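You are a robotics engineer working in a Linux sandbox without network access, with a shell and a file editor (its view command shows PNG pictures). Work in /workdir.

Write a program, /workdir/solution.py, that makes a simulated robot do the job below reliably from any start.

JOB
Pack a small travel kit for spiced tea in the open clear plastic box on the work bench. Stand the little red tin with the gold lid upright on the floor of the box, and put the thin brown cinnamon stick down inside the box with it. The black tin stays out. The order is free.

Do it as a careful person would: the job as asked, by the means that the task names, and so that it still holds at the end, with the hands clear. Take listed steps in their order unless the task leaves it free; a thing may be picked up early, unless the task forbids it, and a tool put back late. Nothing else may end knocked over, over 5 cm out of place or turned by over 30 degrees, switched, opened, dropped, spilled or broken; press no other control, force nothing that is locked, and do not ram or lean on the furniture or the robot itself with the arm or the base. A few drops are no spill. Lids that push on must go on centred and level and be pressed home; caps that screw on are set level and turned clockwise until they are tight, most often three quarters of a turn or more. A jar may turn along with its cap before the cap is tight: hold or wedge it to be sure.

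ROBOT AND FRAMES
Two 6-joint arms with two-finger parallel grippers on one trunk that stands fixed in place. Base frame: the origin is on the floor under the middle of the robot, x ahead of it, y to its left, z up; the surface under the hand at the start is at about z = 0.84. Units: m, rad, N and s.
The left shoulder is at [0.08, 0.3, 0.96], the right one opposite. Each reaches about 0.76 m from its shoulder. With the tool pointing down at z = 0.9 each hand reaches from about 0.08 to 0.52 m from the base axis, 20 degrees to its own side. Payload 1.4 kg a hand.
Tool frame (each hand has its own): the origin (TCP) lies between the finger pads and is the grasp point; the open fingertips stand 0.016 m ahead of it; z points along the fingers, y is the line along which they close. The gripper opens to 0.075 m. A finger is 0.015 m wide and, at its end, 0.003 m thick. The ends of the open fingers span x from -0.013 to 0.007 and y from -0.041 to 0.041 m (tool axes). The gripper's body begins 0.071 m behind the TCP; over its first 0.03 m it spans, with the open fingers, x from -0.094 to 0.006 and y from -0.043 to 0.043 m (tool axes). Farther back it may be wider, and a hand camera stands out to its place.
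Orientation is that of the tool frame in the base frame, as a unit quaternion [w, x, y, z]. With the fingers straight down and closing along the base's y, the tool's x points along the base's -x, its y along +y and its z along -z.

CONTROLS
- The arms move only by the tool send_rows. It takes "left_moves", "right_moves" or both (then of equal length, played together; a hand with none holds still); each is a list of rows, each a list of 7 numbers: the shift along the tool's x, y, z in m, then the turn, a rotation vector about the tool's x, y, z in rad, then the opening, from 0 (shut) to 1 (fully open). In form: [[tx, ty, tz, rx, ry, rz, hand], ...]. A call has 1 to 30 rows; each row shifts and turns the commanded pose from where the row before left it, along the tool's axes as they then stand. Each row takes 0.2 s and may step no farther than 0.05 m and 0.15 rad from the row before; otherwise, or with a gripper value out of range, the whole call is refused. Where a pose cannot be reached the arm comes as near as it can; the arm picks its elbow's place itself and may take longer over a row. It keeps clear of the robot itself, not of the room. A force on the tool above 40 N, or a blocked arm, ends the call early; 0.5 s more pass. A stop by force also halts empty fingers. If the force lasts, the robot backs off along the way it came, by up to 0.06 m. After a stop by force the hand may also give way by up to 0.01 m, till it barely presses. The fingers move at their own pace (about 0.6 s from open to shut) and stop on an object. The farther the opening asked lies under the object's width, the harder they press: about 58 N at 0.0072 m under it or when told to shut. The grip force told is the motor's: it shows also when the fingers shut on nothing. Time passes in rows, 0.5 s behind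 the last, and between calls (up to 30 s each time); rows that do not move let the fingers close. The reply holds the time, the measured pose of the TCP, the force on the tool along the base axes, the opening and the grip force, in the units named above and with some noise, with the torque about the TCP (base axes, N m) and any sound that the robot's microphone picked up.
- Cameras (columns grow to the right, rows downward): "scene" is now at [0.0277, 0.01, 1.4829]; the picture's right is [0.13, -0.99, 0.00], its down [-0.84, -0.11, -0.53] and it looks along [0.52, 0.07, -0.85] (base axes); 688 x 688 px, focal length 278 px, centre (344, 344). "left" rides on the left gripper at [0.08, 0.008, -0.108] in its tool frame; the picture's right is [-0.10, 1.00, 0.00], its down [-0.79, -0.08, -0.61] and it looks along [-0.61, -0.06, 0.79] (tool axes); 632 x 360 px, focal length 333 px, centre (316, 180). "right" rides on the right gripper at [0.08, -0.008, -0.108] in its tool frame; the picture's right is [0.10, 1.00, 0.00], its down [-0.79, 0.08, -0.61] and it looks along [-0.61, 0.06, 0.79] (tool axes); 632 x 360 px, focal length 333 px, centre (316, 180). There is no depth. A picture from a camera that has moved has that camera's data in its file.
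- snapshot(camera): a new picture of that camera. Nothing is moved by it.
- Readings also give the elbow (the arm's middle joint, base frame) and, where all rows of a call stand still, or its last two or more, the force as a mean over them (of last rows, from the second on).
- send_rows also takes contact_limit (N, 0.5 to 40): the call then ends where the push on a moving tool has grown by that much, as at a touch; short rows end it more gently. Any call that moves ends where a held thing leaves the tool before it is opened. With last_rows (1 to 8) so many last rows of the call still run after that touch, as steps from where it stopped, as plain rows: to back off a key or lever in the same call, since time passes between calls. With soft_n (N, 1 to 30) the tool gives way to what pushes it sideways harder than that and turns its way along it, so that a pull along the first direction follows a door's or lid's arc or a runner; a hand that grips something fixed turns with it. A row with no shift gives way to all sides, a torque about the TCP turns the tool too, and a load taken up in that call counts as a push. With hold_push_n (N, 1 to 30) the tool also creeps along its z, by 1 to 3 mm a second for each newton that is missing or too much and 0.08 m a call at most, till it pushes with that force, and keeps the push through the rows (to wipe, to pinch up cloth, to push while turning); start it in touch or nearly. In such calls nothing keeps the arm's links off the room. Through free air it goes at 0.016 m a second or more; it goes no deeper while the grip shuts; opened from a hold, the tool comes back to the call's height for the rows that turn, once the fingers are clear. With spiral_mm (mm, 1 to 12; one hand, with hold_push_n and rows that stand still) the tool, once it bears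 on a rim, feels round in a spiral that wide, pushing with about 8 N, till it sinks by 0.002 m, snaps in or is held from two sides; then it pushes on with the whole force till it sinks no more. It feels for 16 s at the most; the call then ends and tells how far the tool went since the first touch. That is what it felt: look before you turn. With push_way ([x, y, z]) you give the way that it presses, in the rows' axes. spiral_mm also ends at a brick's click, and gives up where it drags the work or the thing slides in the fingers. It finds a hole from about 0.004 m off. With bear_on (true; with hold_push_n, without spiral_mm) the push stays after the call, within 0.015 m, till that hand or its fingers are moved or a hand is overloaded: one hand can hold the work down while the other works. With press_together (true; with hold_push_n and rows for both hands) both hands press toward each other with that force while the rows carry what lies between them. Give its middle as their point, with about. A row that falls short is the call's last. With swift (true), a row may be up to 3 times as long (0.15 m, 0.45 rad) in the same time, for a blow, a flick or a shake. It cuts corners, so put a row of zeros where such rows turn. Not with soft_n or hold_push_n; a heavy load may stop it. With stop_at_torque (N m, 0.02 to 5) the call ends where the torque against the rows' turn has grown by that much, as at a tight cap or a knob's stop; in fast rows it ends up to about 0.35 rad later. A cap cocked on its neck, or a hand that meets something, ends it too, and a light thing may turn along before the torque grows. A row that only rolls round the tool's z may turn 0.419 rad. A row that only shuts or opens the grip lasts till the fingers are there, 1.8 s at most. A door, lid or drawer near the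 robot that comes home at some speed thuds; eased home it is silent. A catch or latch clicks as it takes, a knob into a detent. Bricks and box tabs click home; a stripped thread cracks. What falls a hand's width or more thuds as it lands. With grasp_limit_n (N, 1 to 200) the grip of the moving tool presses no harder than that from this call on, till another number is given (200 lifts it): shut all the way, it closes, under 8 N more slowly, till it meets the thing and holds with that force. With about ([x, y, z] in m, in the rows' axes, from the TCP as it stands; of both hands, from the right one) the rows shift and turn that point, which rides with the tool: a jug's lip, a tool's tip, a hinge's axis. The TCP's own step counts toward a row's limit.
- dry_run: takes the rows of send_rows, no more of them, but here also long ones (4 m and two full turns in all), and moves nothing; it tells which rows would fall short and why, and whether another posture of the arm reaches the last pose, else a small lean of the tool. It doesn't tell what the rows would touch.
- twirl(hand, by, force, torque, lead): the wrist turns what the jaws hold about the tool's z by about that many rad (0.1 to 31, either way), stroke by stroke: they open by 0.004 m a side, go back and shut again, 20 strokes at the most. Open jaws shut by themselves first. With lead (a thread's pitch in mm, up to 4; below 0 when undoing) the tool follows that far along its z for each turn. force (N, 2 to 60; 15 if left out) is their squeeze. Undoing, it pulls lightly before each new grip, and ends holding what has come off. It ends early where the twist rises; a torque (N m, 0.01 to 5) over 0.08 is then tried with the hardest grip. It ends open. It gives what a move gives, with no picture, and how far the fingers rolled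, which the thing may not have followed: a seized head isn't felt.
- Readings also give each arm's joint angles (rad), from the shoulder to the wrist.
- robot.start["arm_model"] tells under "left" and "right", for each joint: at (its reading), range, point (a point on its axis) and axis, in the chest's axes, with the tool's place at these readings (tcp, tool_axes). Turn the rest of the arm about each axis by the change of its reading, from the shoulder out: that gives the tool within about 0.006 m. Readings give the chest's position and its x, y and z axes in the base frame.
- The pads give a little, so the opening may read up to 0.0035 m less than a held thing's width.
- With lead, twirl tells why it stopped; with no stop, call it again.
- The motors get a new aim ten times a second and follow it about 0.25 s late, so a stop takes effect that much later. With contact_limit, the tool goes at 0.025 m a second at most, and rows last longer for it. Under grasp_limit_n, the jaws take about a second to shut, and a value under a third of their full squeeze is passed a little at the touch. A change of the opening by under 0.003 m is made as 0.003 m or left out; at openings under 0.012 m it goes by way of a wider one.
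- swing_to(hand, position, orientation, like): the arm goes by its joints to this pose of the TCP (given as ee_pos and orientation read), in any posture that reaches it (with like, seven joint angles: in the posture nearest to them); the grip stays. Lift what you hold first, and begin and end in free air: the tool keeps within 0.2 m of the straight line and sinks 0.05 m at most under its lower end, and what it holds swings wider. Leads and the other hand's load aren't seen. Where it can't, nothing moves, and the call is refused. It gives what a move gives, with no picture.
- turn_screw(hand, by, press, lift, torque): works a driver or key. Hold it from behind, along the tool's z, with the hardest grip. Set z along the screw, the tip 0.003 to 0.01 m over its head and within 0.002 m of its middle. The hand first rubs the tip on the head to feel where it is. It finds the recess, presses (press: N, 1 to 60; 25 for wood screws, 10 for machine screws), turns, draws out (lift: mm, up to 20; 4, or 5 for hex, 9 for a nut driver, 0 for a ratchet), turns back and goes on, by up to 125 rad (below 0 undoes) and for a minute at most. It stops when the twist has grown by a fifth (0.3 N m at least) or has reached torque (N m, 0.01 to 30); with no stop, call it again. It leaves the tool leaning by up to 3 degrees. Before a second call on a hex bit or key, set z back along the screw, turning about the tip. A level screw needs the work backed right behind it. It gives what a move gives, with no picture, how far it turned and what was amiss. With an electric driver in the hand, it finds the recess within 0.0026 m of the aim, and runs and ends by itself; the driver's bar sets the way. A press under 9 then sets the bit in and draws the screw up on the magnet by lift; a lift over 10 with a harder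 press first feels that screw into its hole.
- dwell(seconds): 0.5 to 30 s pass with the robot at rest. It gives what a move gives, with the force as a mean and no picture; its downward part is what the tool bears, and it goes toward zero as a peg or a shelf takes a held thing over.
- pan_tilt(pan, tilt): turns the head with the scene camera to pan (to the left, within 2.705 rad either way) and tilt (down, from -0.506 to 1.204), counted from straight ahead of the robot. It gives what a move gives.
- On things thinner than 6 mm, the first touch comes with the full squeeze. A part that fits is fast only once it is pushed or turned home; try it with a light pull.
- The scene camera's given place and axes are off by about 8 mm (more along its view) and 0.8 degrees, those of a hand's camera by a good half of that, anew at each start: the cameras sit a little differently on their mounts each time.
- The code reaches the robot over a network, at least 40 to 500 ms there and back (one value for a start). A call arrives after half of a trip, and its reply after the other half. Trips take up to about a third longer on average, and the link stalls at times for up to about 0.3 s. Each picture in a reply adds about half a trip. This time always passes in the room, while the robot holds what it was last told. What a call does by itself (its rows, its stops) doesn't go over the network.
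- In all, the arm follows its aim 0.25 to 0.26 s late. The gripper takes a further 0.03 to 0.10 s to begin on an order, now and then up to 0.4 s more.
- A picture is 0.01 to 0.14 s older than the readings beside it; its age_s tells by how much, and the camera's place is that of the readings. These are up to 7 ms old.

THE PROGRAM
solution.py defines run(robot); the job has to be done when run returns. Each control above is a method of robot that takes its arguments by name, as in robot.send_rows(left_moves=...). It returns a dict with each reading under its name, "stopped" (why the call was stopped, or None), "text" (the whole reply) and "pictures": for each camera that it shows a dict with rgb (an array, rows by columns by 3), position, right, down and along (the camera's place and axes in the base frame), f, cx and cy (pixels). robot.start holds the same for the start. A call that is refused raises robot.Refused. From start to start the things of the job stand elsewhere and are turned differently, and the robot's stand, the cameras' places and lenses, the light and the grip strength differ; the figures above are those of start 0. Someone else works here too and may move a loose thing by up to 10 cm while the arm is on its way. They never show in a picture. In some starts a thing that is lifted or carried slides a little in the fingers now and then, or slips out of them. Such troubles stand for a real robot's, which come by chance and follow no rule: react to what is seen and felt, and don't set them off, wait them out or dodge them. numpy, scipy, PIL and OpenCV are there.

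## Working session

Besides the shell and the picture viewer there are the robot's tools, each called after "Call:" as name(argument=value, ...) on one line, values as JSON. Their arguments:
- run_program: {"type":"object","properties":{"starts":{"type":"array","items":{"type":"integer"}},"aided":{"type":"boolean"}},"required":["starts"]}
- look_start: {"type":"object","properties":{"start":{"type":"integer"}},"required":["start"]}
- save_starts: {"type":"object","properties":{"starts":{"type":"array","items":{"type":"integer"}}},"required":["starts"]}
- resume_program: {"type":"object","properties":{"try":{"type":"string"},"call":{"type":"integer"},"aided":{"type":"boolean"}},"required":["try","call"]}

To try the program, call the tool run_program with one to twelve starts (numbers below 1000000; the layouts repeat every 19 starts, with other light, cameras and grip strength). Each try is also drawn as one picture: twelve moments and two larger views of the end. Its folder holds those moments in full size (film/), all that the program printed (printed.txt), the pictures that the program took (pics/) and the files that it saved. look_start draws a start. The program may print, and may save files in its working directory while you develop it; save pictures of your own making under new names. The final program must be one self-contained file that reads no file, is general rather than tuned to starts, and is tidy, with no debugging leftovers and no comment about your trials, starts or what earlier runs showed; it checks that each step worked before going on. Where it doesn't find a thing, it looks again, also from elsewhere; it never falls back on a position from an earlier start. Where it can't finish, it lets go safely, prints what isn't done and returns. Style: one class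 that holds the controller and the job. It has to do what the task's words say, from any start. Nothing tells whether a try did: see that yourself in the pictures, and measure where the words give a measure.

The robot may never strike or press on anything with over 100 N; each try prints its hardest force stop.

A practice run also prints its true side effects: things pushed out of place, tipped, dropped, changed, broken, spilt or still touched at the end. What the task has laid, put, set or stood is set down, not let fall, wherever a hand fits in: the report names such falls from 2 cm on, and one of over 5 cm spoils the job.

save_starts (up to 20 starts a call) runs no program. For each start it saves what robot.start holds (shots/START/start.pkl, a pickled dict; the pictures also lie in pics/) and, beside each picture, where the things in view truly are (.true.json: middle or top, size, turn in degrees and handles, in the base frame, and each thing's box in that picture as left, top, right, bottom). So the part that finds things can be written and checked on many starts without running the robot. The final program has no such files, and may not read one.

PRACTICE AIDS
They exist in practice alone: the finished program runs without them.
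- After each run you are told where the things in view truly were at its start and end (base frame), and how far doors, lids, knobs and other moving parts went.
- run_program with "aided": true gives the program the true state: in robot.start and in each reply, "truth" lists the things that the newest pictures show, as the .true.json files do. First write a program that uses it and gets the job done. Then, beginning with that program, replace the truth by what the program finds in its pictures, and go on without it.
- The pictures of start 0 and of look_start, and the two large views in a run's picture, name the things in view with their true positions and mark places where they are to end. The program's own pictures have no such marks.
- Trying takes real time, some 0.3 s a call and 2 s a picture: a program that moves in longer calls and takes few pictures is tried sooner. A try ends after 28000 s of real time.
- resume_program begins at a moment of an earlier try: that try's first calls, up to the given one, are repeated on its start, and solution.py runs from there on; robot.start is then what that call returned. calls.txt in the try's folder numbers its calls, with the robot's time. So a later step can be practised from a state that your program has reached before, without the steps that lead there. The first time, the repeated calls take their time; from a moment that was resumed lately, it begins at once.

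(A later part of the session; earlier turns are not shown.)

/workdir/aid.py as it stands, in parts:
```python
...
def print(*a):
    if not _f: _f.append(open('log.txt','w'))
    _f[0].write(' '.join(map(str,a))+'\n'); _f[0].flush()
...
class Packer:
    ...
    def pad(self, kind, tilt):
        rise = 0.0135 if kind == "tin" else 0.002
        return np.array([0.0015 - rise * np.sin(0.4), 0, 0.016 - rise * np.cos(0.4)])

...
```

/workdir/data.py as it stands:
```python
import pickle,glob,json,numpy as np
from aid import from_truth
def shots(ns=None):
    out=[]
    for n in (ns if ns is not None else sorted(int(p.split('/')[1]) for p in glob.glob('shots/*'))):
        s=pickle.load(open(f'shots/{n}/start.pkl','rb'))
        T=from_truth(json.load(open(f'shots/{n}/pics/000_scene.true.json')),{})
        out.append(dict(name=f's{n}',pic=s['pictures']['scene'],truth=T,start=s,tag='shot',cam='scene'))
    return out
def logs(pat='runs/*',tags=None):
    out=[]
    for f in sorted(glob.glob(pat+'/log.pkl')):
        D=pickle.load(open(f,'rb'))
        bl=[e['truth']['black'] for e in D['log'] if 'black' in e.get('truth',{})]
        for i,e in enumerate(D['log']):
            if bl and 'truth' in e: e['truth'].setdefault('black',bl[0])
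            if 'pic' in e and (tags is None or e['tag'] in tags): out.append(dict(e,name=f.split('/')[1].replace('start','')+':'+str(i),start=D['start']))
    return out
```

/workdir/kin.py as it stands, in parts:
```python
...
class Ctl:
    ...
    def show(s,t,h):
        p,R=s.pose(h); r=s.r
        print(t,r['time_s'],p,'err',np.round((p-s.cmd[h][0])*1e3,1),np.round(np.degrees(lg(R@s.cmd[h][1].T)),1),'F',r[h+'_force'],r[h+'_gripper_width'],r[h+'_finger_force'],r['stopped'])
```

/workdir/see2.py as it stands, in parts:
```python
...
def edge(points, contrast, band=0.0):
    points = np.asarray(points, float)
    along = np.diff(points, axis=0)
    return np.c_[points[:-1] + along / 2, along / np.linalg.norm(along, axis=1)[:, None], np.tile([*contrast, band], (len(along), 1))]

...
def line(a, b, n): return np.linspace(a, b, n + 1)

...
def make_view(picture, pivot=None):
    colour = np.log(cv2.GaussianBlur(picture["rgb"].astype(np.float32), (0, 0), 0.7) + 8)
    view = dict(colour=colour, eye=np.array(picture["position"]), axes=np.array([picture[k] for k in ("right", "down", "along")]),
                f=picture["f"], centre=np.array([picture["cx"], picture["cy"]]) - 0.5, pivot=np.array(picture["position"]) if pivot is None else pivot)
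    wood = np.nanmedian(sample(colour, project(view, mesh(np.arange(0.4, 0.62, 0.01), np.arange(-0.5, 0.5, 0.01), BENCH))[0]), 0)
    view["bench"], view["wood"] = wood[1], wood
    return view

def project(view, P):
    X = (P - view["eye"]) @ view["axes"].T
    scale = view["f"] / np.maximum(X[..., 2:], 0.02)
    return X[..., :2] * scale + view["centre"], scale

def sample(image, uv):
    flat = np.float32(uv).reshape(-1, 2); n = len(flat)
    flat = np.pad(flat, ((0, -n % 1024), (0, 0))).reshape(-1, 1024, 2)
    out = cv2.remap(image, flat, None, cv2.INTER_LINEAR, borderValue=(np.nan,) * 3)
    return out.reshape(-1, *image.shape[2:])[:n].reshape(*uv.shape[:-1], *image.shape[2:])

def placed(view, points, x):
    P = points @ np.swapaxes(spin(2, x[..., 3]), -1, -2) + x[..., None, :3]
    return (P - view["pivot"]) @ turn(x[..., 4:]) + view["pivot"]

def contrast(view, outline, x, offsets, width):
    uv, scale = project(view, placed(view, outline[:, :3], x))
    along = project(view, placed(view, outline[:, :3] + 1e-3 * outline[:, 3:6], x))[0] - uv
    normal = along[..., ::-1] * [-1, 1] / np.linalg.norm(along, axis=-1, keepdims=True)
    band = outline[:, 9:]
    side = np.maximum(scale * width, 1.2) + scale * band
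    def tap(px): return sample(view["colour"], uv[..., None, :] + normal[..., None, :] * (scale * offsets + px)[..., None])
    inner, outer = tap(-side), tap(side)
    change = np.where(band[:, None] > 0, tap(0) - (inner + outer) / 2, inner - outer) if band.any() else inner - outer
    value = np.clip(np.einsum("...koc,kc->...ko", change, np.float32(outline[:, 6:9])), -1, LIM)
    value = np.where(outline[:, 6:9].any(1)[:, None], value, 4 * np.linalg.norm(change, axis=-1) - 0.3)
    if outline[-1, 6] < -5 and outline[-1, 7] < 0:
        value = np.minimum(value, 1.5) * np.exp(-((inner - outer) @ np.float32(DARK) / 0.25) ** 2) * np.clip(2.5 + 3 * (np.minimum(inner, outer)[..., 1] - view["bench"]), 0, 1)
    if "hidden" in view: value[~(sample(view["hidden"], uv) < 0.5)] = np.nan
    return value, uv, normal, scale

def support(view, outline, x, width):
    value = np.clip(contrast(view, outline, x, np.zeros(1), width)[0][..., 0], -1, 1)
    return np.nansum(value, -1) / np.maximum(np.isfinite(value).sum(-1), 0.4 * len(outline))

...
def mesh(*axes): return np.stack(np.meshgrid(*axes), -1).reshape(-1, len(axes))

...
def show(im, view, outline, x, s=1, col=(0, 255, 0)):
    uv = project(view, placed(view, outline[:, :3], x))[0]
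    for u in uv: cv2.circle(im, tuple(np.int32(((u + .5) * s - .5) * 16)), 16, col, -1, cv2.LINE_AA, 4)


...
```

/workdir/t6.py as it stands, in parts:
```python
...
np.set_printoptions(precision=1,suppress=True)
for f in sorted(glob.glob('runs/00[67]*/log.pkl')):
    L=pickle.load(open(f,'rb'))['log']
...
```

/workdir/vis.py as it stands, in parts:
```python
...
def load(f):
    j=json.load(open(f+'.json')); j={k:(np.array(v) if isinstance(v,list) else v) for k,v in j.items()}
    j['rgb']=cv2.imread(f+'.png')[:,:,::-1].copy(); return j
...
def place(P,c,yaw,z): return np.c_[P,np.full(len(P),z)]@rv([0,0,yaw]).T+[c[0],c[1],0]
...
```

```bash
cd /workdir && cat > t16.py <<'E'
from see2 import *
from data import *
np.set_printoptions(precision=1,suppress=True,linewidth=200)
def toolview(s,h):
    p=np.array(s[h+'_ee_pos']); R=Rotation.from_quat(np.roll(s[h+'_orientation'],-1)).as_matrix(); c=s['pictures'][h]
    return dict(c,position=R.T@(np.array(c['position'])-p),**{k:R.T@np.array(c[k]) for k in('right','down','along')})
if __name__=='__main__':
    S=shots(); canv=np.zeros((2,2,500,500),np.float32); n=0; ims=[]
    for e in S:
        for hi,h in enumerate(('left','right')):
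            c=toolview(e['start'],h); v=make_view(c); G=v['colour'][...,1]
            if n<6: print(h,c['position']*1e3,np.array(c['along'])*100,c['f']); ims.append(c['rgb'][...,::-1])
            n+=1
            a,b=np.meshgrid(np.arange(500)*1e-4,np.arange(500)*1e-4)
            for si,s in enumerate((-1,1)):
                P=np.stack([0.015-a,s*0.0375+0*a,0.022-b],-1); canv[0,si]+=np.nan_to_num(sample(v['colour'],project(v,P)[0])[...,1])
                P=np.stack([0.007+0*a,s*(0.025+a),0.022-b],-1); canv[1,si]+=np.nan_to_num(sample(v['colour'],project(v,P)[0])[...,1])
    canv/=n; im=np.uint8(np.clip((np.hstack([canv[0,0],canv[0,1],canv[1,0],canv[1,1]])-3.3)*120,0,255)); im=cv2.cvtColor(im,8)
    im[::50,:,2]=255; im[:,::50,2]=255
    top=np.hstack(ims[:4]); top=cv2.resize(top,(1500,214)); cv2.imwrite('v/a.png',np.vstack([top,cv2.resize(im,(1500,375))]))
    np.save('canv.npy',canv)
E
python t16.py 2>&1 | grep -v -i warn
```

```text
  return fnb._ureduce(a, func=_nanmedian, keepdims=keepdims,
left [  79.9    7.3 -106.9] [-60.8  -5.9  79.2] 333.0
right [  80.6   -8.5 -107.7] [-60.8   5.9  79.1] 333.0
left [  79.5    7.9 -106.9] [-60.9  -6.   79.1] 333.0
right [  78.8   -7.7 -107.8] [-60.8   5.9  79.2] 333.0
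left [  79.4    8.1 -106.9] [-60.7  -6.   79.2] 333.0
right [  79.    -7.5 -108. ] [-60.9   6.   79.1] 333.0
```

View /workdir/v/a.png

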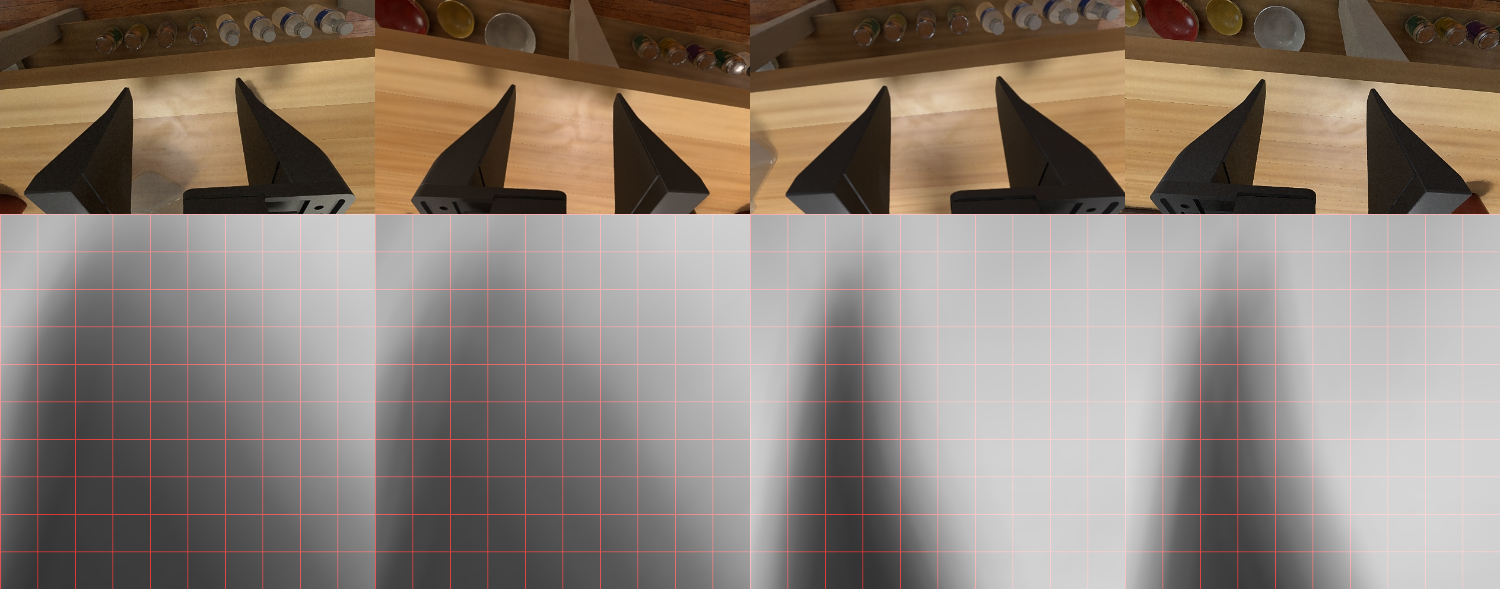

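```bash
cd /workdir && cat > t17.py <<'E'
from t16 import *
import warnings; warnings.simplefilter('ignore')
H=np.array([0,.003,.01,.018,.026,.034,.042,.05])
front=np.interp(H,[0,.01,.034,.045,.055,.06],[-.004,-.013,-.038,-.053,-.073,-.094]); thick=np.interp(H,[0,.027,.035,.08],[.002,.007,.010,.030]); back=np.full(len(H),.007)
def outline(w,front,thick,tipz):
    out=[];lab=[]
    for s in (1,-1):
        hh=np.linspace(0,.05,26)
        inner=np.c_[np.interp(hh,H,front),s*w/2+0*hh,.016-hh]; outer=np.c_[.007+0*hh,s*(w/2+np.interp(hh,H,thick)),.016-hh]
        P=np.vstack([outer[::-1],inner]); l=np.r_[1+0*hh[1:],2,0*hh[1:]]; m=(hh[1:]+hh[:-1])/2; h=np.r_[m[::-1],0,m]
        out.append(edge(P[::s],1.5*DARK)); lab.append(np.c_[l,h,s+0*h][::s])
    return np.vstack(out),np.vstack(lab)
S=shots(); V=[make_view(toolview(e['start'],h)) for e in S for h in('left','right')]
sig=np.array([.005,.005,.005,1e-4,.008,.008,.008])
for it in range(5):
    O,lab=outline(.075,front,thick,0); X=[];RES=[];SUP=[]
    for v in V:
        g=np.arange(-.012,.0121,.003); tr=mesh(g,g,g,0,0,0,0); x=tr[support(v,O[::2],tr,.003).argmax()]
        x,s,sd=fit(v,O,x,np.zeros(7),sig,(.004,.002,.0015)); X.append(x); SUP.append(s)
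        off=np.linspace(-.003,.003,61); val=np.nan_to_num(contrast(v,O,x,off,.0005)[0]); RES.append(off[val.argmax(1)])
    X=np.array(X); res=np.median(RES,0)
    print(it,'mean',X.mean(0)*1e3,'sd',X.std(0)*1e3,'post',sd*1e3,'sup',np.percentile(SUP,[0,5,50]))
    for l,arr,sg in ((0,front,-2.),(1,thick,1.)):
        k=lab[:,0]==l; hs=np.unique(lab[k,1].round(5)); r=np.array([res[k&(lab[:,1].round(5)==h)].mean() for h in hs]); arr+=sg*np.interp(H,hs,r); print('  res',r*1e3)
    print('  tip',res[lab[:,0]==2]*1e3,'front',front*1e3,'thick',thick*1e3)
ims=[]
for i in (0,1,6,7):
    im=cv2.resize(S[i//2]['start']['pictures'][('left','right')[i%2]]['rgb'][:,:,::-1],None,fx=1,fy=1); show(im,V[i],O,X[i]); ims.append(im)
cv2.imwrite('v/a.png',np.vstack([np.hstack(ims[:2]),np.hstack(ims[2:])]))
E
python t17.py
```

```text
0 mean [ 2.4  0.2 -2.8  0.   0.6 11.1 -0.4] sd [4.  2.7 4.5 0.  4.2 3.7 3. ] post [0.4 1.  0.4 0.1 4.  4.1 6.2] sup [0.7 0.8 0.9]
  res [ 0.8  0.8  0.8  0.8  0.8  0.8  0.7  0.6  0.4  0.2  0.  -0.1 -0.3 -0.5 -0.7 -0.8 -1.  -1.2 -1.6 -1.9 -2.2 -2.4 -2.7 -1.9 -0.4]
  res [-0.2 -0.2 -0.2 -0.3 -0.3 -0.3 -0.4 -0.4 -0.4 -0.4 -0.5 -0.5 -0.5 -0.4 -0.4 -0.3 -0.3 -0.3 -0.3 -0.3 -0.4 -0.4 -0.5 -0.5 -0.6]
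  tip [2.  1.8] front [ -5.5  -8.2 -14.5 -21.8 -28.8 -35.7 -44.3 -62.1] thick [ 1.8  2.3  3.5  4.9  6.3  9.3 12.7 16.1]
1 mean [ 2.7  0.3 -2.7  0.   0.3 10.6 -0.5] sd [4.  2.6 4.3 0.  4.1 4.  2.6] post [0.4 1.  0.4 0.1 3.8 4.1 6. ] sup [0.8 0.8 0.9]
  res [ 0.6  0.6  0.6  0.6  0.6  0.6  0.6  0.5  0.3  0.2  0.1  0.  -0.1 -0.1 -0.2 -0.3 -0.5 -0.7 -0.8 -0.9 -1.1 -1.6 -2.3 -2.6 -1.6]
  res [-0.3 -0.3 -0.3 -0.3 -0.3 -0.3 -0.3 -0.3 -0.4 -0.4 -0.4 -0.4 -0.4 -0.4 -0.4 -0.4 -0.4 -0.4 -0.4 -0.4 -0.4 -0.4 -0.5 -0.5 -0.5]
  tip [1.8 1.7] front [ -6.6  -9.3 -15.6 -22.4 -28.5 -34.6 -41.6 -59. ] thick [ 1.4  2.   3.2  4.5  5.9  8.9 12.2 15.6]
2 mean [ 2.9  0.4 -2.6  0.  -0.5  8.9 -0.5] sd [4.1 2.6 4.4 0.  4.9 3.5 2.7] post [0.4 1.  0.4 0.1 3.8 4.1 5.9] sup [0.8 0.8 0.9]
  res [ 0.4  0.4  0.4  0.4  0.4  0.4  0.4  0.3  0.2  0.1  0.1  0.   0.  -0.1 -0.1 -0.2 -0.2 -0.3 -0.4 -0.5 -0.6 -0.9 -1.6 -2.3 -2.6]
  res [-0.3 -0.3 -0.3 -0.3 -0.3 -0.3 -0.3 -0.3 -0.3 -0.3 -0.3 -0.3 -0.3 -0.4 -0.4 -0.4 -0.4 -0.4 -0.4 -0.4 -0.4 -0.4 -0.4 -0.4 -0.4]
  tip [1.6 1.5] front [ -7.4 -10.1 -16.4 -22.7 -28.4 -34.1 -40.  -53.9] thick [ 1.1  1.7  2.9  4.2  5.5  8.5 11.8 15.1]
3 mean [ 3.   0.5 -2.5  0.  -0.9  7.7 -0.8] sd [4.1 2.6 4.4 0.  5.  3.8 2.7] post [0.4 0.9 0.4 0.1 3.7 4.1 5.9] sup [0.8 0.8 1. ]
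  res [ 0.3  0.3  0.3  0.3  0.3  0.3  0.3  0.2  0.1  0.1  0.1  0.1 -0.  -0.  -0.  -0.1 -0.1 -0.1 -0.2 -0.2 -0.3 -0.5 -0.9 -1.4 -1.8]
  res [-0.4 -0.2 -0.2 -0.2 -0.1 -0.2 -0.1 -0.1 -0.1 -0.1 -0.1 -0.1 -0.1 -0.3 -0.4 -0.4 -0.2 -0.2 -0.3 -0.2 -0.3 -0.2 -0.3 -0.3 -0.3]
  tip [1.5 1.2] front [ -7.9 -10.6 -16.9 -22.9 -28.3 -33.8 -39.2 -50.2] thick [ 0.6  1.4  2.7  4.   5.3  8.3 11.6 14.8]
4 mean [ 3.   0.4 -2.4  0.  -0.7  6.5 -0.8] sd [4.1 2.8 4.4 0.  5.  4.  2.6] post [0.4 0.9 0.4 0.1 3.6 4.  5.7] sup [0.8 0.9 1. ]
  res [ 0.1  0.1  0.1  0.1  0.1  0.1  0.1  0.1  0.1  0.1  0.  -0.   0.  -0.  -0.  -0.  -0.  -0.  -0.  -0.1 -0.1 -0.3 -0.6 -0.9 -1.2]
  res [-0.6 -0.2 -0.2 -0.1 -0.1 -0.2 -0.1 -0.1 -0.1 -0.1 -0.1 -0.1 -0.1 -0.2 -0.3 -0.2 -0.2 -0.2 -0.1 -0.2 -0.1 -0.1 -0.1 -0.1 -0.1]
  tip [1.2 0.9] front [ -8.2 -10.9 -17.2 -23.  -28.3 -33.7 -38.8 -47.8] thick [ 0.   1.2  2.5  3.9  5.1  8.1 11.4 14.7]
```

View /workdir/v/a.png

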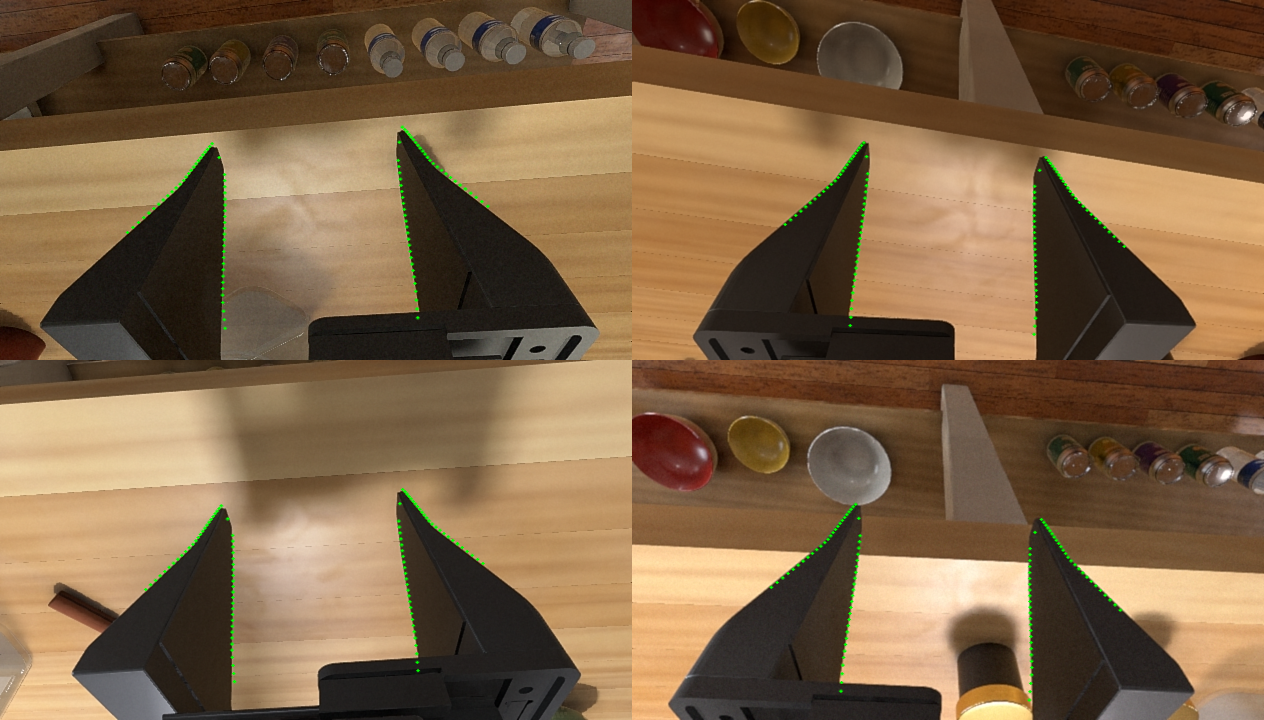

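```bash
cd /workdir && cat > t17.py <<'E'
from t16 import *
from scipy.optimize import least_squares
import warnings; warnings.simplefilter('ignore')
# side profile: (x,z) on the inner face ; back profile: (y,z) at x=back
def outline(w,th):
    tip,back,f0,f1,f2,t0,t1,t2,hk=th*1e-3
    out=[]
    for s in (1,-1):
        y=w/2
        K=np.array([[back,y+t2,tip-.048],[back,y+t1,tip-hk],[back,y+t0,tip],[back,y,tip],[f0,y,tip],[f1,y,tip-.01],[f2,y,tip-.042]])*[1,s,1]
        P=np.vstack([line(a,b,n)[:-1] for a,b,n in zip(K,K[1:],(8,10,2,3,4,12))]+[K[-1:]])
        out.append(edge(P[::s],1.5*DARK))
    return np.vstack(out)
S=shots(); V=[make_view(toolview(e['start'],h)) for e in S for h in('left','right')]
sig=np.array([.005,.005,.005,1e-4,.008,.008,.008]); th=np.array([16,7,-4,-13,-46,2,7,16,27.]); th0=th.copy()
for it in range(6):
    O=outline(.075,th); X=[];TG=[];SUP=[]
    for v in V:
        g=np.arange(-.012,.0121,.003); tr=mesh(g,g,g,0,0,0,0); x=tr[support(v,O[::2],tr,.003).argmax()]
        x,s,sd=fit(v,O,x,np.zeros(7),sig,(.004,.002,.0012)); X.append(x); SUP.append(s)
        off=np.linspace(-.002,.002,81); val,uv,n,sc=contrast(v,O,x,off,.0005); TG.append((uv+n*sc*off[np.nan_to_num(val).argmax(1),None],n))
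    X=np.array(X); m=X.mean(0)
    def r(th,full=False):
        P=outline(.075,th)[:,:3]; e=np.array([((project(v,placed(v,P,x-m))[0]-t)*n).sum(1) for v,x,(t,n) in zip(V,X,TG)])
        return e if full else np.r_[np.median(e,0),(th-th0)*0.03]
    th=least_squares(r,th,diff_step=1e-2).x
    print(it,'mean',m*1e3,'sd',X.std(0)*1e3,'sup',np.percentile(SUP,[0,5,50]),'th',th,'rms',np.abs(r(th)).mean())
print(np.median(r(th,True),0)[:39])
pickle.dump({(e['name'],h):X[2*i+j] for i,e in enumerate(S) for j,h in enumerate(('left','right'))},open('mount.pkl','wb'))
ims=[]
for i in (0,1,6,7):
    im=cv2.resize(S[i//2]['start']['pictures'][('left','right')[i%2]]['rgb'][:,:,::-1],None,fx=2,fy=2); show(im,V[i],O,X[i],2); ims.append(im[220:520,300:1000])
cv2.imwrite('v/a.png',np.vstack([np.hstack(ims[:2]),np.hstack(ims[2:])]))
E
python t17.py
```

```text
0 mean [ 1.1  0.2 -2.5  0.   0.3  4.1 -0.1] sd [4.1 2.7 4.4 0.  4.  3.5 3. ] sup [0.8 0.9 0.9] th [ 15.4   6.7  -4.  -13.3 -32.4   2.4   7.4  16.3  26.7] rms 0.3038832196492093
1 mean [-0.7  0.   0.1  0.   1.1 -3.  -0.1] sd [4.1 2.7 4.4 0.  3.5 3.  2.7] sup [0.9 0.9 1. ] th [ 15.3   6.6  -4.  -13.5 -34.7   2.6   7.4  16.6  26.3] rms 0.33232480461884784
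2 mean [-0.5  0.  -0.2  0.   1.  -2.4 -0. ] sd [4.2 2.7 4.3 0.  3.7 3.4 2.6] sup [0.8 0.9 1. ] th [ 15.3   6.6  -3.9 -13.6 -34.6   2.6   7.4  16.6  26.3] rms 0.35902863923454514
3 mean [-0.5  0.  -0.2  0.   1.  -2.5 -0. ] sd [4.2 2.7 4.3 0.  3.6 3.4 2.6] sup [0.8 0.9 1. ] th [ 15.4   6.6  -3.8 -13.7 -34.5   2.6   7.4  16.6  26.3] rms 0.36138447450804095
4 mean [-0.5  0.  -0.2  0.   1.  -2.4 -0.1] sd [4.2 2.7 4.3 0.  3.6 3.4 2.7] sup [0.8 0.9 1. ] th [ 15.4   6.5  -3.7 -13.6 -34.5   2.6   7.5  16.6  26.3] rms 0.36183383160481486
5 mean [-0.5  0.  -0.2  0.   1.  -2.5 -0.1] sd [4.2 2.7 4.3 0.  3.7 3.4 2.6] sup [0.8 0.9 1. ] th [ 15.5   6.5  -3.9 -13.5 -34.5   2.6   7.5  16.7  26.4] rms 0.35933653714356634
[-0.3 -0.3 -0.3 -0.2 -0.3 -0.3 -0.3 -0.4 -0.4 -0.3 -0.4 -0.3 -0.4 -0.4 -0.3 -0.4 -0.4 -0.4 -0.3  0.4  0.6  0.4  0.3  0.4  0.5  0.5  0.7  0.5  0.4  0.4  0.4  0.4  0.4  0.4  0.4  0.5  0.5  0.5  0.6]
```

View /workdir/v/a.png

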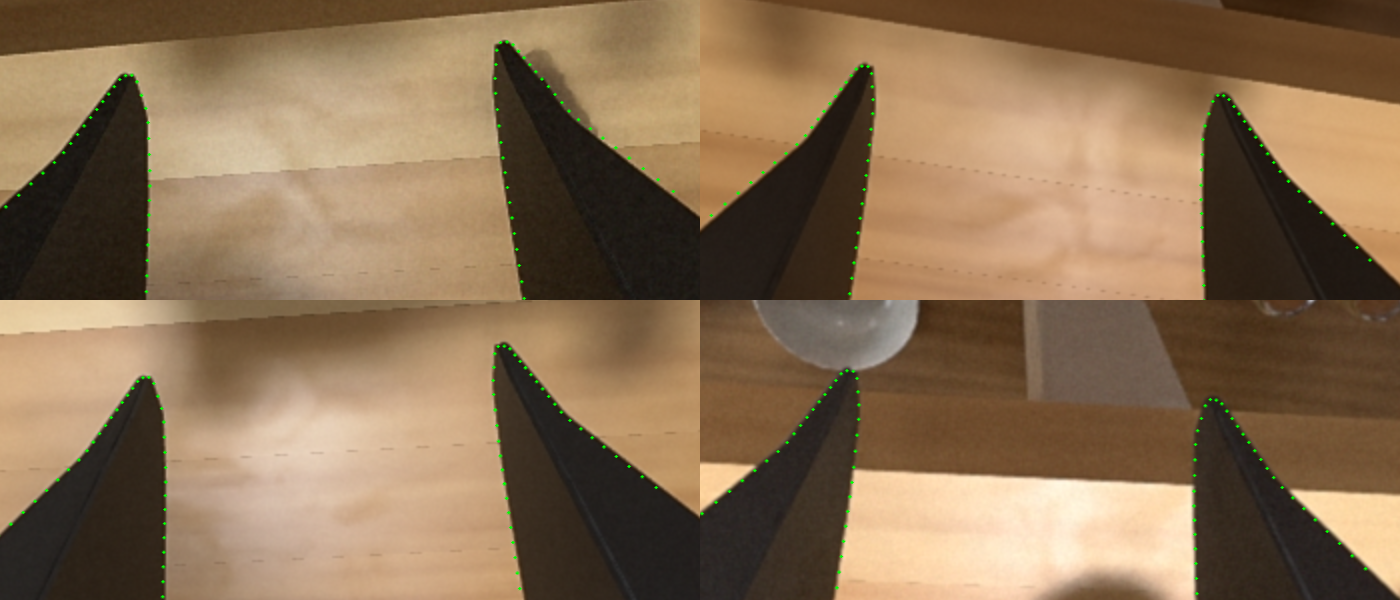

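```bash
cd /workdir && cat > part1.py <<'E'
"""Packs the red tin and the cinnamon stick into the clear box.

Things are found by fitting their outlines to the pictures: coarsely with the head camera, then
relative to the fingers with the hand cameras. Lengths are in m, angles in rad.
"""
import itertools

import cv2
import numpy as np
from scipy.spatial.transform import Rotation

BENCH = 0.84
RIM, FLOOR = 0.061, 0.004
TIN_H, TIN_R, LID_H, LID_R = 0.045, 0.0225, 0.011, 0.0255
STICK_L, STICK_R = 0.07, 0.0055
OPEN = 0.075
UP = np.array([0.0, 0.0, 1.0])
HANDS = ("left", "right")

# Colour contrasts, as weights on log R, G and B.
DARK = np.array([-1, -1, -1]) / 3
RED = np.array([1, -1, 0])
WARM = np.array([1, 0, -1])
HAZE = np.array([-1, -0.2, 0.8])
ANY = np.zeros(3)


# ---------------------------------------------------------------- geometry

def turn(vector):
    return Rotation.from_rotvec(vector).as_matrix()


def spin(axis, angle):
    return turn(np.multiply.outer(angle, np.eye(3)[axis]))


def tool(yaw, tilt, side=0.0):
    """Tool axes with the fingers tilted from straight down towards yaw, and leant sideways."""
    return spin(2, yaw) @ spin(0, side) @ spin(1, np.pi - tilt)


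def rad(*degrees):
    return np.radians(degrees)


def grid(*axes):
    """Every combination of the values, one per row."""
    return np.stack(np.meshgrid(*axes), -1).reshape(-1, len(axes))


def span(half, step):
    n = int(round(half / step))
    return np.arange(-n, n + 1) * step


def line(a, b, n):
    return np.linspace(a, b, n + 1)


def arc(radius, z, first, last, n):
    a = np.radians(line(first, last, n))
    return np.c_[radius * np.cos(a), radius * np.sin(a), z + 0 * a]


def rounded(a, b, r, z, n):
    """A closed rectangle of half sides a and b with corners of radius r."""
    a, b = a - r, b - r
    half = np.vstack([line([a + r, -b, z], [a + r, b, z], 2 * n)[:-1], arc(r, z, 0, 90, n + 1)[:-1] + [a, b, 0],
                      line([a, b + r, z], [-a, b + r, z], 4 * n)[:-1], arc(r, z, 90, 180, n + 1)[:-1] + [-a, b, 0]])
    return np.vstack([half, half * [-1, -1, 1], half[:1]])


# ---------------------------------------------------------------- outlines

def edge(points, colour, band=0.0):
    """Samples along an edge that is walked with the inside on the left as the camera sees it.

    Each row holds the place, the direction, the inside's colour contrast and, where the edge is a
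    narrow band and not a step, its half width.
    """
    along = np.diff(points, axis=0)
    return np.c_[points[:-1] + along / 2, along / np.linalg.norm(along, axis=1)[:, None],
                 np.tile([*colour, band], (len(along), 1))]


def tin_outline():
    """An upright tin of either colour, seen from its -x side."""
    body, top = [0, -1.5, -0.5], TIN_H - 0.0005
    sides = [edge(line([-0.003, s * TIN_R, 0.018], [-0.003, s * TIN_R, 0], 5)[::s], body) for s in (1, -1)]
    return np.vstack(sides + [edge(arc(TIN_R, 0, 100, 260, 12), body),
                              edge(arc(LID_R, TIN_H - LID_H, 110, 250, 10), [0.5, 2, 0]),
                              edge(arc(LID_R, top, 120, 240, 8), [-5, 4.5, 0.5]),
                              edge(arc(LID_R - 0.0005, top, -90, 90, 14), ANY)])


def stick_outline():
    half, brown = STICK_L / 2, 5 * RED + DARK
    cap = arc(0.0052, half, -60, 60, 4)[:, ::-1]
    side = line([half, 0.0052, 0], [-half, 0.0052, 0], 10)
    return np.vstack([edge(points * s, brown) for s in (1, -1) for points in (side, cap)])


def box_outline():
    return np.vstack([edge(rounded(0.078, 0.042, 0.019, RIM - 0.0015, 4), 22 * HAZE, 0.003),
                      edge(rounded(0.0808, 0.0448, 0.021, RIM - 0.0015, 2), 14 * HAZE),
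                      edge(rounded(0.071, 0.035, 0.014, 0.002, 2), 14 * HAZE)])


def finger_corners(width):
    """One finger's silhouette in the tool frame, from its back round the tip to its front."""
    return np.array([[6.5, 16.7, -32.5], [6.5, 7.5, -10.9], [6.5, 2.6, 15.5], [6.5, 0, 15.5], [-3.9, 0, 15.5],
                     [-13.5, 0, 5.5], [-34.5, 0, -26.5]]) / 1000 + [0, width / 2, 0]


def finger_outline(width):
    corners = finger_corners(width)
    points = np.vstack([line(a, b, n)[:-1] for a, b, n in zip(corners, corners[1:], (8, 10, 2, 3, 4, 12))])
    return np.vstack([edge((points * [1, s, 1])[::s], 1.5 * DARK) for s in (1, -1)])


OUTLINE = dict(tin=tin_outline(), stick=stick_outline(), box=box_outline())
TIN_BODY = np.vstack([arc(TIN_R, z, 140, 220, 6) for z in (0.008, 0.014)])
TIN_SKIRT = arc(LID_R, TIN_H - LID_H / 2, 130, 230, 10)


# ---------------------------------------------------------------- vision
# A thing's state is 7 numbers: its place, its yaw, and the turn by which the camera's pose is off,
# taken about the view's pivot.

def make_view(picture, eye, axes, pivot):
    colour = np.log(cv2.GaussianBlur(picture["rgb"].astype(np.float32), (0, 0), 0.7) + 8)
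    return dict(colour=colour, hidden=np.zeros(colour.shape[:2], np.float32), eye=eye, axes=axes, pivot=pivot,
                f=picture["f"], centre=np.array([picture["cx"], picture["cy"]]) - 0.5)


def camera_pose(picture):
    return np.array(picture["position"]), np.array([picture[k] for k in ("right", "down", "along")])


def project(view, points):
    """Pixels of the points, and the pixels per metre there."""
    seen = (points - view["eye"]) @ view["axes"].T
    scale = view["f"] / np.maximum(seen[..., 2:], 0.02)
    return seen[..., :2] * scale + view["centre"], scale


def sample(image, pixels):
    flat = np.float32(pixels).reshape(-1, 2)
    rows = np.pad(flat, ((0, -len(flat) % 1024), (0, 0))).reshape(-1, 1024, 2)
    values = cv2.remap(image, rows, None, cv2.INTER_LINEAR, borderValue=(np.nan,) * 3)
    return values.reshape(-1, *image.shape[2:])[:len(flat)].reshape(*pixels.shape[:-1], *image.shape[2:])


def placed(view, points, state):
    points = points @ np.swapaxes(spin(2, state[..., 3]), -1, -2) + state[..., None, :3]
    return (points - view["pivot"]) @ turn(state[..., 4:]) + view["pivot"]


def hide(view, points):
    hull = cv2.convexHull(np.int32(project(view, points)[0]))
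    cv2.fillConvexPoly(view["hidden"], hull, 1.0)
    cv2.polylines(view["hidden"], [hull], True, 1.0, 10)


def median_colour(view, points):
    pixels = project(view, points)[0]
    colours = sample(view["colour"], pixels)[sample(view["hidden"], pixels) < 0.5]
    return np.median(colours, 0) if len(colours) else np.zeros(3)


def tint(view, points, state):
    """How the colour at a thing's points differs from the bench's."""
    return median_colour(view, placed(view, points, state)) - view["wood"]


def contrast(view, outline, state, offsets, width):
    """How well the picture shows each sample of the outline, shifted outward by each offset."""
    pixels, scale = project(view, placed(view, outline[:, :3], state))
    along = project(view, placed(view, outline[:, :3] + 1e-3 * outline[:, 3:6], state))[0] - pixels
    normal = along[..., ::-1] * [-1, 1] / (np.linalg.norm(along, axis=-1, keepdims=True) + 1e-9)
    colour, band = np.float32(outline[:, 6:9]), outline[:, 9:]

    def tap(shift):
        return sample(view["colour"], pixels[..., None, :] + normal[..., None, :] * (scale * offsets + shift)[..., None])

    side = np.maximum(scale * width, 1.2) + scale * band
    inner, outer = tap(-side), tap(side)
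    change = np.where(band[:, None] > 0, tap(0) - (inner + outer) / 2, inner - outer) if band.any() else inner - outer
    value = np.where(colour.any(1)[:, None], np.einsum("...koc,kc->...ko", change, colour),
                     4 * np.linalg.norm(change, axis=-1) - 0.3)
    if np.allclose(np.cross(colour, HAZE), 0, atol=1e-4):
        # Clear plastic leaves the bench behind it about as bright as it is.
        bright = np.clip(2.5 + 3 * (np.minimum(inner, outer)[..., 1] - view["wood"][1]), 0, 1)
        value = 3 * np.tanh(value / 3) * bright * np.exp(-((inner - outer) @ DARK / 0.25) ** 2)
    value[~(sample(view["hidden"], pixels) < 0.5)] = np.nan
    return value, pixels, normal, scale


def support(view, outline, state, width=0.0015):
    """The share of the outline in view that the picture bears out."""
    value = np.clip(contrast(view, outline, state, np.zeros(1), width)[0][..., 0], -1, 1)
    return np.nansum(value, -1) / np.maximum(np.isfinite(value).sum(-1), 0.5 * len(outline))


def fit(view, outline, state, prior, spread, reaches):
    """Pulls the outline onto the edges within each reach in turn, held to the prior by its spread."""
    stiffness = np.asarray(spread) ** -2.0
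    for reach in reaches:
        offsets = np.linspace(-reach, reach, 25)
        value, pixels, normal, scale = contrast(view, outline, state, offsets, max(0.001, reach / 5))
        value = np.nan_to_num(value).clip(0)
        best = (np.sqrt(value) * (1 - 0.4 * (offsets / reach) ** 2)).argmax(1)
        trust = value[np.arange(len(best)), best].clip(0, 1)
        target = pixels + normal * scale * offsets[best, None]
        noise = np.maximum(scale[:, 0] * max(reach / 4, 0.0007), 0.5)
        for _ in range(4):
            nudged = state + np.vstack([np.zeros(7), 1e-5 * np.eye(7)])
            miss = ((project(view, placed(view, outline[:, :3], nudged))[0] - target) * normal).sum(-1) / noise
            slope = (miss[1:] - miss[0]) / 1e-5
            weighted = slope * trust / (1 + miss[0] ** 2)
            state = state - np.linalg.solve(weighted @ slope.T + np.diag(stiffness),
                                            weighted @ miss[0] + (state - prior) * stiffness)
    return state


def facing(view, kind, states):
    """Turns a tin's or the stick's outline so that its -x side is the near one."""
    away = np.arctan2(*(states[:, :2] - view["eye"][:2]).T[::-1])
    if kind == "tin":
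        states[:, 3] = away
    elif kind == "stick":
        states[:, 3] += np.pi * (np.cos(states[:, 3] - away) < 0)
    return states


def peaks(view, outline, states, width, count=1):
    """The best supported states, no two of them at the same place."""
    score = np.concatenate([support(view, outline, part, width)
                            for part in np.array_split(states, len(states) // 2000 + 1)])
    found = []
    while len(found) < count and score.max() > -2:
        found.append(states[score.argmax()])
        score[np.linalg.norm(states[:, :2] - found[-1][:2], axis=1) < 0.015] = -2
    return found


def search(view, kind, guess, extent, swing, spread, count):
    """Fitted states within extent (x, y) and swing (yaw) of the guess with their support, best first."""
    outline = OUTLINE[kind]
    step = dict(box=0.012, stick=0.006, tin=0.006)[kind]
    yaws = [0] if kind == "tin" else span(swing, 0.26)
    near = span(step, step / 3)
    coarse = guess + grid(span(extent[0], step), span(extent[1], step), 0, yaws, 0, 0, 0)
    fine = grid(near, near, 0, [0] if kind == "tin" else span(0.2, 0.05), 0, 0, 0)
    found = []
    for state in peaks(view, outline[outline[:, 9] == 0][::2], facing(view, kind, coarse), 0.7 * step, count):
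        state = peaks(view, outline, facing(view, kind, state + fine), 0.002)[0]
        spread = np.where(np.arange(7) == 3, 1e-4 if kind == "tin" else 0.3, spread)
        state = fit(view, outline, state, state, spread, (0.005, 0.004, 0.003, 0.002))
        found.append((float(support(view, outline, state)), state))
    return sorted(found, key=lambda item: -item[0])


E
cat > t18.py <<'E'
from part1 import *
from data import logs
import sys,pickle,glob
np.set_printoptions(precision=1,suppress=True,linewidth=200)
def pose(r,h): return np.array(r[h+'_ee_pos']),Rotation.from_quat(np.roll(r[h+'_orientation'],-1)).as_matrix()
def calibrate(s,h):
    p,R=pose(s,h); eye,axes=camera_pose(s['pictures'][h]); v=make_view(s['pictures'][h],(eye-p)@R,axes@R,np.zeros(3))
    O=finger_outline(s[h+'_gripper_width']); g=span(.015,.003)
    x=peaks(v,O[::2],grid(g,g,g,0,0,0,0),.003)[0]; x=fit(v,O,x,np.zeros(7),[.005,.005,.005,1e-4,.008,.008,.008],(.004,.002,.0012))
    W=turn(x[4:]); return W@v['eye']-x[:3],v['axes']@W.T
def hview(e,mount,p,R,load=None):
    v=make_view(e['pic'],p+R@mount[0],mount[1]@R.T,p); w=e['reading'][e['cam']+'_gripper_width']
    for s in(1,-1):
        c=finger_corners(w); base=np.array([[.0065,w/2+.035,-.06],[-.09,w/2,-.06]])
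        hide(v,p+(c[1:]*[1,s,1])@R.T); hide(v,p+(np.vstack([c[[0,1,-1]],base])*[1,s,1])@R.T)
    if load is not None: hide(v,p+load@R.T)
    v['wood']=np.percentile(v['colour'][:130].reshape(-1,3),60,axis=0)
    return v
def show(im,view,outline,x,col=(0,255,0)):
    val,uv,_,_=contrast(view,outline,x,np.zeros(1),.0015)
    for a,u in zip(val[:,0],uv): cv2.circle(im,tuple(np.int32(np.clip(u,-999,999)*16)),20,(0,255,0) if a>.5 else (255,255,0) if a>0 else (255,0,255) if a<=0 else (90,90,90),-1,cv2.LINE_AA,4)
SP=[.02,.02,.003,0,.04,.04,1e-4]
if __name__=='__main__':
  kind=sys.argv[1]; ims=[]; last=None
  for e in logs('runs/00[67]*',[kind+t for t in('_far','_near','_down')]):
    h=e['cam']; m=calibrate(e['start'],h); p,R=pose(e['reading'],h); v=hview(e,m,p,R); T=e['truth'][kind]
    g=np.r_[T['at'],T['yaw'],0,0,0]; r=search(v,kind,g,(.04,.04),.3,SP,4); s,x=r[0]
    o=max([a for a,y in r if np.linalg.norm(y[:2]-x[:2])>.02]+[0])
    print(e['name'],e['tag'][-4:],f'{s:.2f}/{o:.2f}',(x[:3]-g[:3])*1e3,np.degrees([(x[3]-g[3]+1.57)%np.pi-1.57 if kind!='tin' else 0,*x[4:6]]),end='\n' if 'down' in e['tag'] else ' | ')
    im=e['pic']['rgb'][...,::-1].copy(); show(im,v,OUTLINE[kind],x); ims.append(im[:220,190:440])
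  ims=ims[:24]; cv2.imwrite('v/a.png',np.vstack([np.hstack(ims[i:i+6]) for i in range(0,len(ims),6)]))
E
python t18.py stick; cp v/a.png v/b.png; python t18.py tin
```

```text
006_2:12 _far 0.94/0.71 [-3.2  5.3  2.6] [ 3.8 -0.6  0.7] | 006_2:13 near 0.95/0.59 [-3.4  3.5  4.2] [ 3.5 -0.7  0.7] | 006_2:14 down 0.95/0.57 [-5.6  4.4  5.6] [ 3.1 -1.  -0.5]
007_0:9 _far 1.00/0.00 [2.4 3.2 3.1] [ 0.9 -0.2  1.3] | 007_0:10 near 1.00/0.55 [-0.4  2.9  4.7] [ 1.4 -0.2  1. ] | 007_0:11 down 1.00/0.68 [-3.1  0.5  4.8] [1.2 0.4 0.3]
007_1:9 _far 0.99/0.69 [-2.3 -2.   1.7] [ 1.1 -1.4 -0. ] | 007_1:10 near 1.00/0.66 [-1.8  0.1  2.5] [ 1.  -2.2 -0.3] | 007_1:11 down 1.00/0.00 [-1.1  4.7  1.9] [ 0.7 -2.5 -0.2]
007_13:9 _far 1.00/0.72 [2.9 0.6 2. ] [-2.   0.3 -0.7] | 007_13:10 near 1.00/0.65 [-0.4  1.1  3. ] [-1.9  0.4 -1. ] | 007_13:11 down 0.99/0.64 [-4.4  1.8  3.4] [-1.8  0.6 -1.6]
007_16:9 _far 1.00/0.63 [ 1.4 -4.   2.3] [-1.3 -0.3 -0. ] | 007_16:10 near 1.00/0.00 [ 1.5 -1.2  2.9] [-1.3 -0.9 -0.3] | 007_16:11 down 1.00/0.59 [1.4 4.3 3. ] [-1.6 -1.4 -0.3]
007_17:9 _far 1.00/0.73 [-1.5 -2.6  2.1] [ 2.7  0.1 -1.3] | 007_17:10 near 1.00/0.53 [-4.2 -0.   3.3] [ 2.7  0.1 -1.8] | 007_17:11 down 1.00/0.65 [-7.6  2.4  2.2] [ 2.1 -0.5 -2.2]
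007_5:9 _far 1.00/0.73 [-1.4  1.9  0.8] [ 1.1 -3.5 -1.6] | 007_5:10 near 1.00/0.61 [-1.5  5.5  0.8] [ 1.1 -3.8 -1.9] | 007_5:11 down 1.00/0.65 [-3.  10.4 -1.4] [ 1.1 -3.5 -1.7]
007_7:9 _far 1.00/0.57 [-2.7 -3.2  2.9] [0.9 0.3 0.7] | 007_7:10 near 1.00/0.00 [-2.7 -0.1  3.9] [0.9 0.1 0.3] | 007_7:11 down 1.00/0.60 [-3.6  4.8  4.5] [ 1.  -0.2 -0.1]
007_9:9 _far 1.00/0.69 [4.5 0.7 1.1] [ 1.7 -0.3 -1.5] | 007_9:10 near 1.00/0.68 [0.8 1.1 2.1] [ 1.4 -0.1 -1.8] | 007_9:11 down 1.00/0.44 [-3.9  2.1  2.5] [ 1.2 -0.1 -2.4]
006_2:1 _far 0.85/0.41 [ 7.   2.1 -1.5] [ 0.   1.1 -0.4] | 006_2:2 near 0.83/0.28 [2.1 0.3 0.9] [0.  0.9 1. ] | 006_2:3 down 0.80/0.00 [ 0.8 -0.3  1.4] [0.  1.  1.3]
007_0:1 _far 0.87/0.32 [ 1.3 -6.3  6.8] [0.  1.  2.1] | 007_0:2 near 0.81/0.38 [-0.3 -7.8  7.4] [0.  0.7 2.7] | 007_0:3 down 0.86/0.43 [  6.7 -14.    4.5] [ 0.  -4.5 -5. ]
007_1:1 _far 0.86/0.16 [ 5.  -3.1 -8.2] [ 0.   0.3 -3.9] | 007_1:2 near 0.84/0.32 [ 4.3 -7.1 -5.9] [ 0.   0.5 -4.3] | 007_1:3 down 0.92/0.38 [ 3.6 -7.8 -5.6] [ 0.  -0.6 -4. ]
007_13:1 _far 0.82/0.36 [ 3.9 -6.2 -0.7] [ 0. -0. -1.] | 007_13:2 near 0.81/0.34 [ 1.1 -3.4  0.7] [ 0.   0.1 -0.3] | 007_13:3 down 0.81/0.28 [ 0.1 -2.4  1.4] [0.  0.4 0.5]
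007_16:1 _far 0.87/0.36 [-0.6 -3.9  0.7] [ 0.   0.6 -0.4] | 007_16:2 near 0.86/0.41 [ 0.1 -2.6  0.9] [ 0.   0.6 -0.3] | 007_16:3 down 0.82/0.24 [ 1.2 -1.   1.9] [0.  0.8 0.4]
007_17:1 _far 0.78/0.33 [ 7.6  2.  -2. ] [ 0.  -0.2 -1.5] | 007_17:2 near 0.82/0.24 [ 4.7  0.8 -1.3] [ 0.  -0.5 -1.6] | 007_17:3 down 0.80/0.20 [-0.9 -0.3  1.8] [ 0.  -0.9  0.5]
007_5:1 _far 0.79/0.45 [ 6.6  5.3 -1.6] [ 0.  -2.7  0.7] | 007_5:2 near 0.81/0.35 [3.  5.8 0.8] [ 0.  -2.6  0.7] | 007_5:3 down 0.80/0.25 [0.3 4.8 3. ] [ 0.  -3.1  1.7]
007_7:1 _far 0.77/0.12 [ 1.2 -4.1 -7. ] [ 0.  -0.2 -2.8] | 007_7:2 near 0.75/0.19 [ 1.6 -4.7 -5.1] [ 0.  -0.2 -3.6] | 007_7:3 down 0.79/0.18 [ 1.7 -6.  -4.3] [ 0.  -0.1 -3.6]
007_9:1 _far 0.85/0.44 [ 1.7 -3.4  0.5] [0.  0.9 0.1] | 007_9:2 near 0.86/0.31 [-0.1 -3.8  1.7] [0.  0.8 0.4] | 007_9:3 down 0.77/0.22 [ 0.  -4.   1.3] [0.  0.5 0.7]
```

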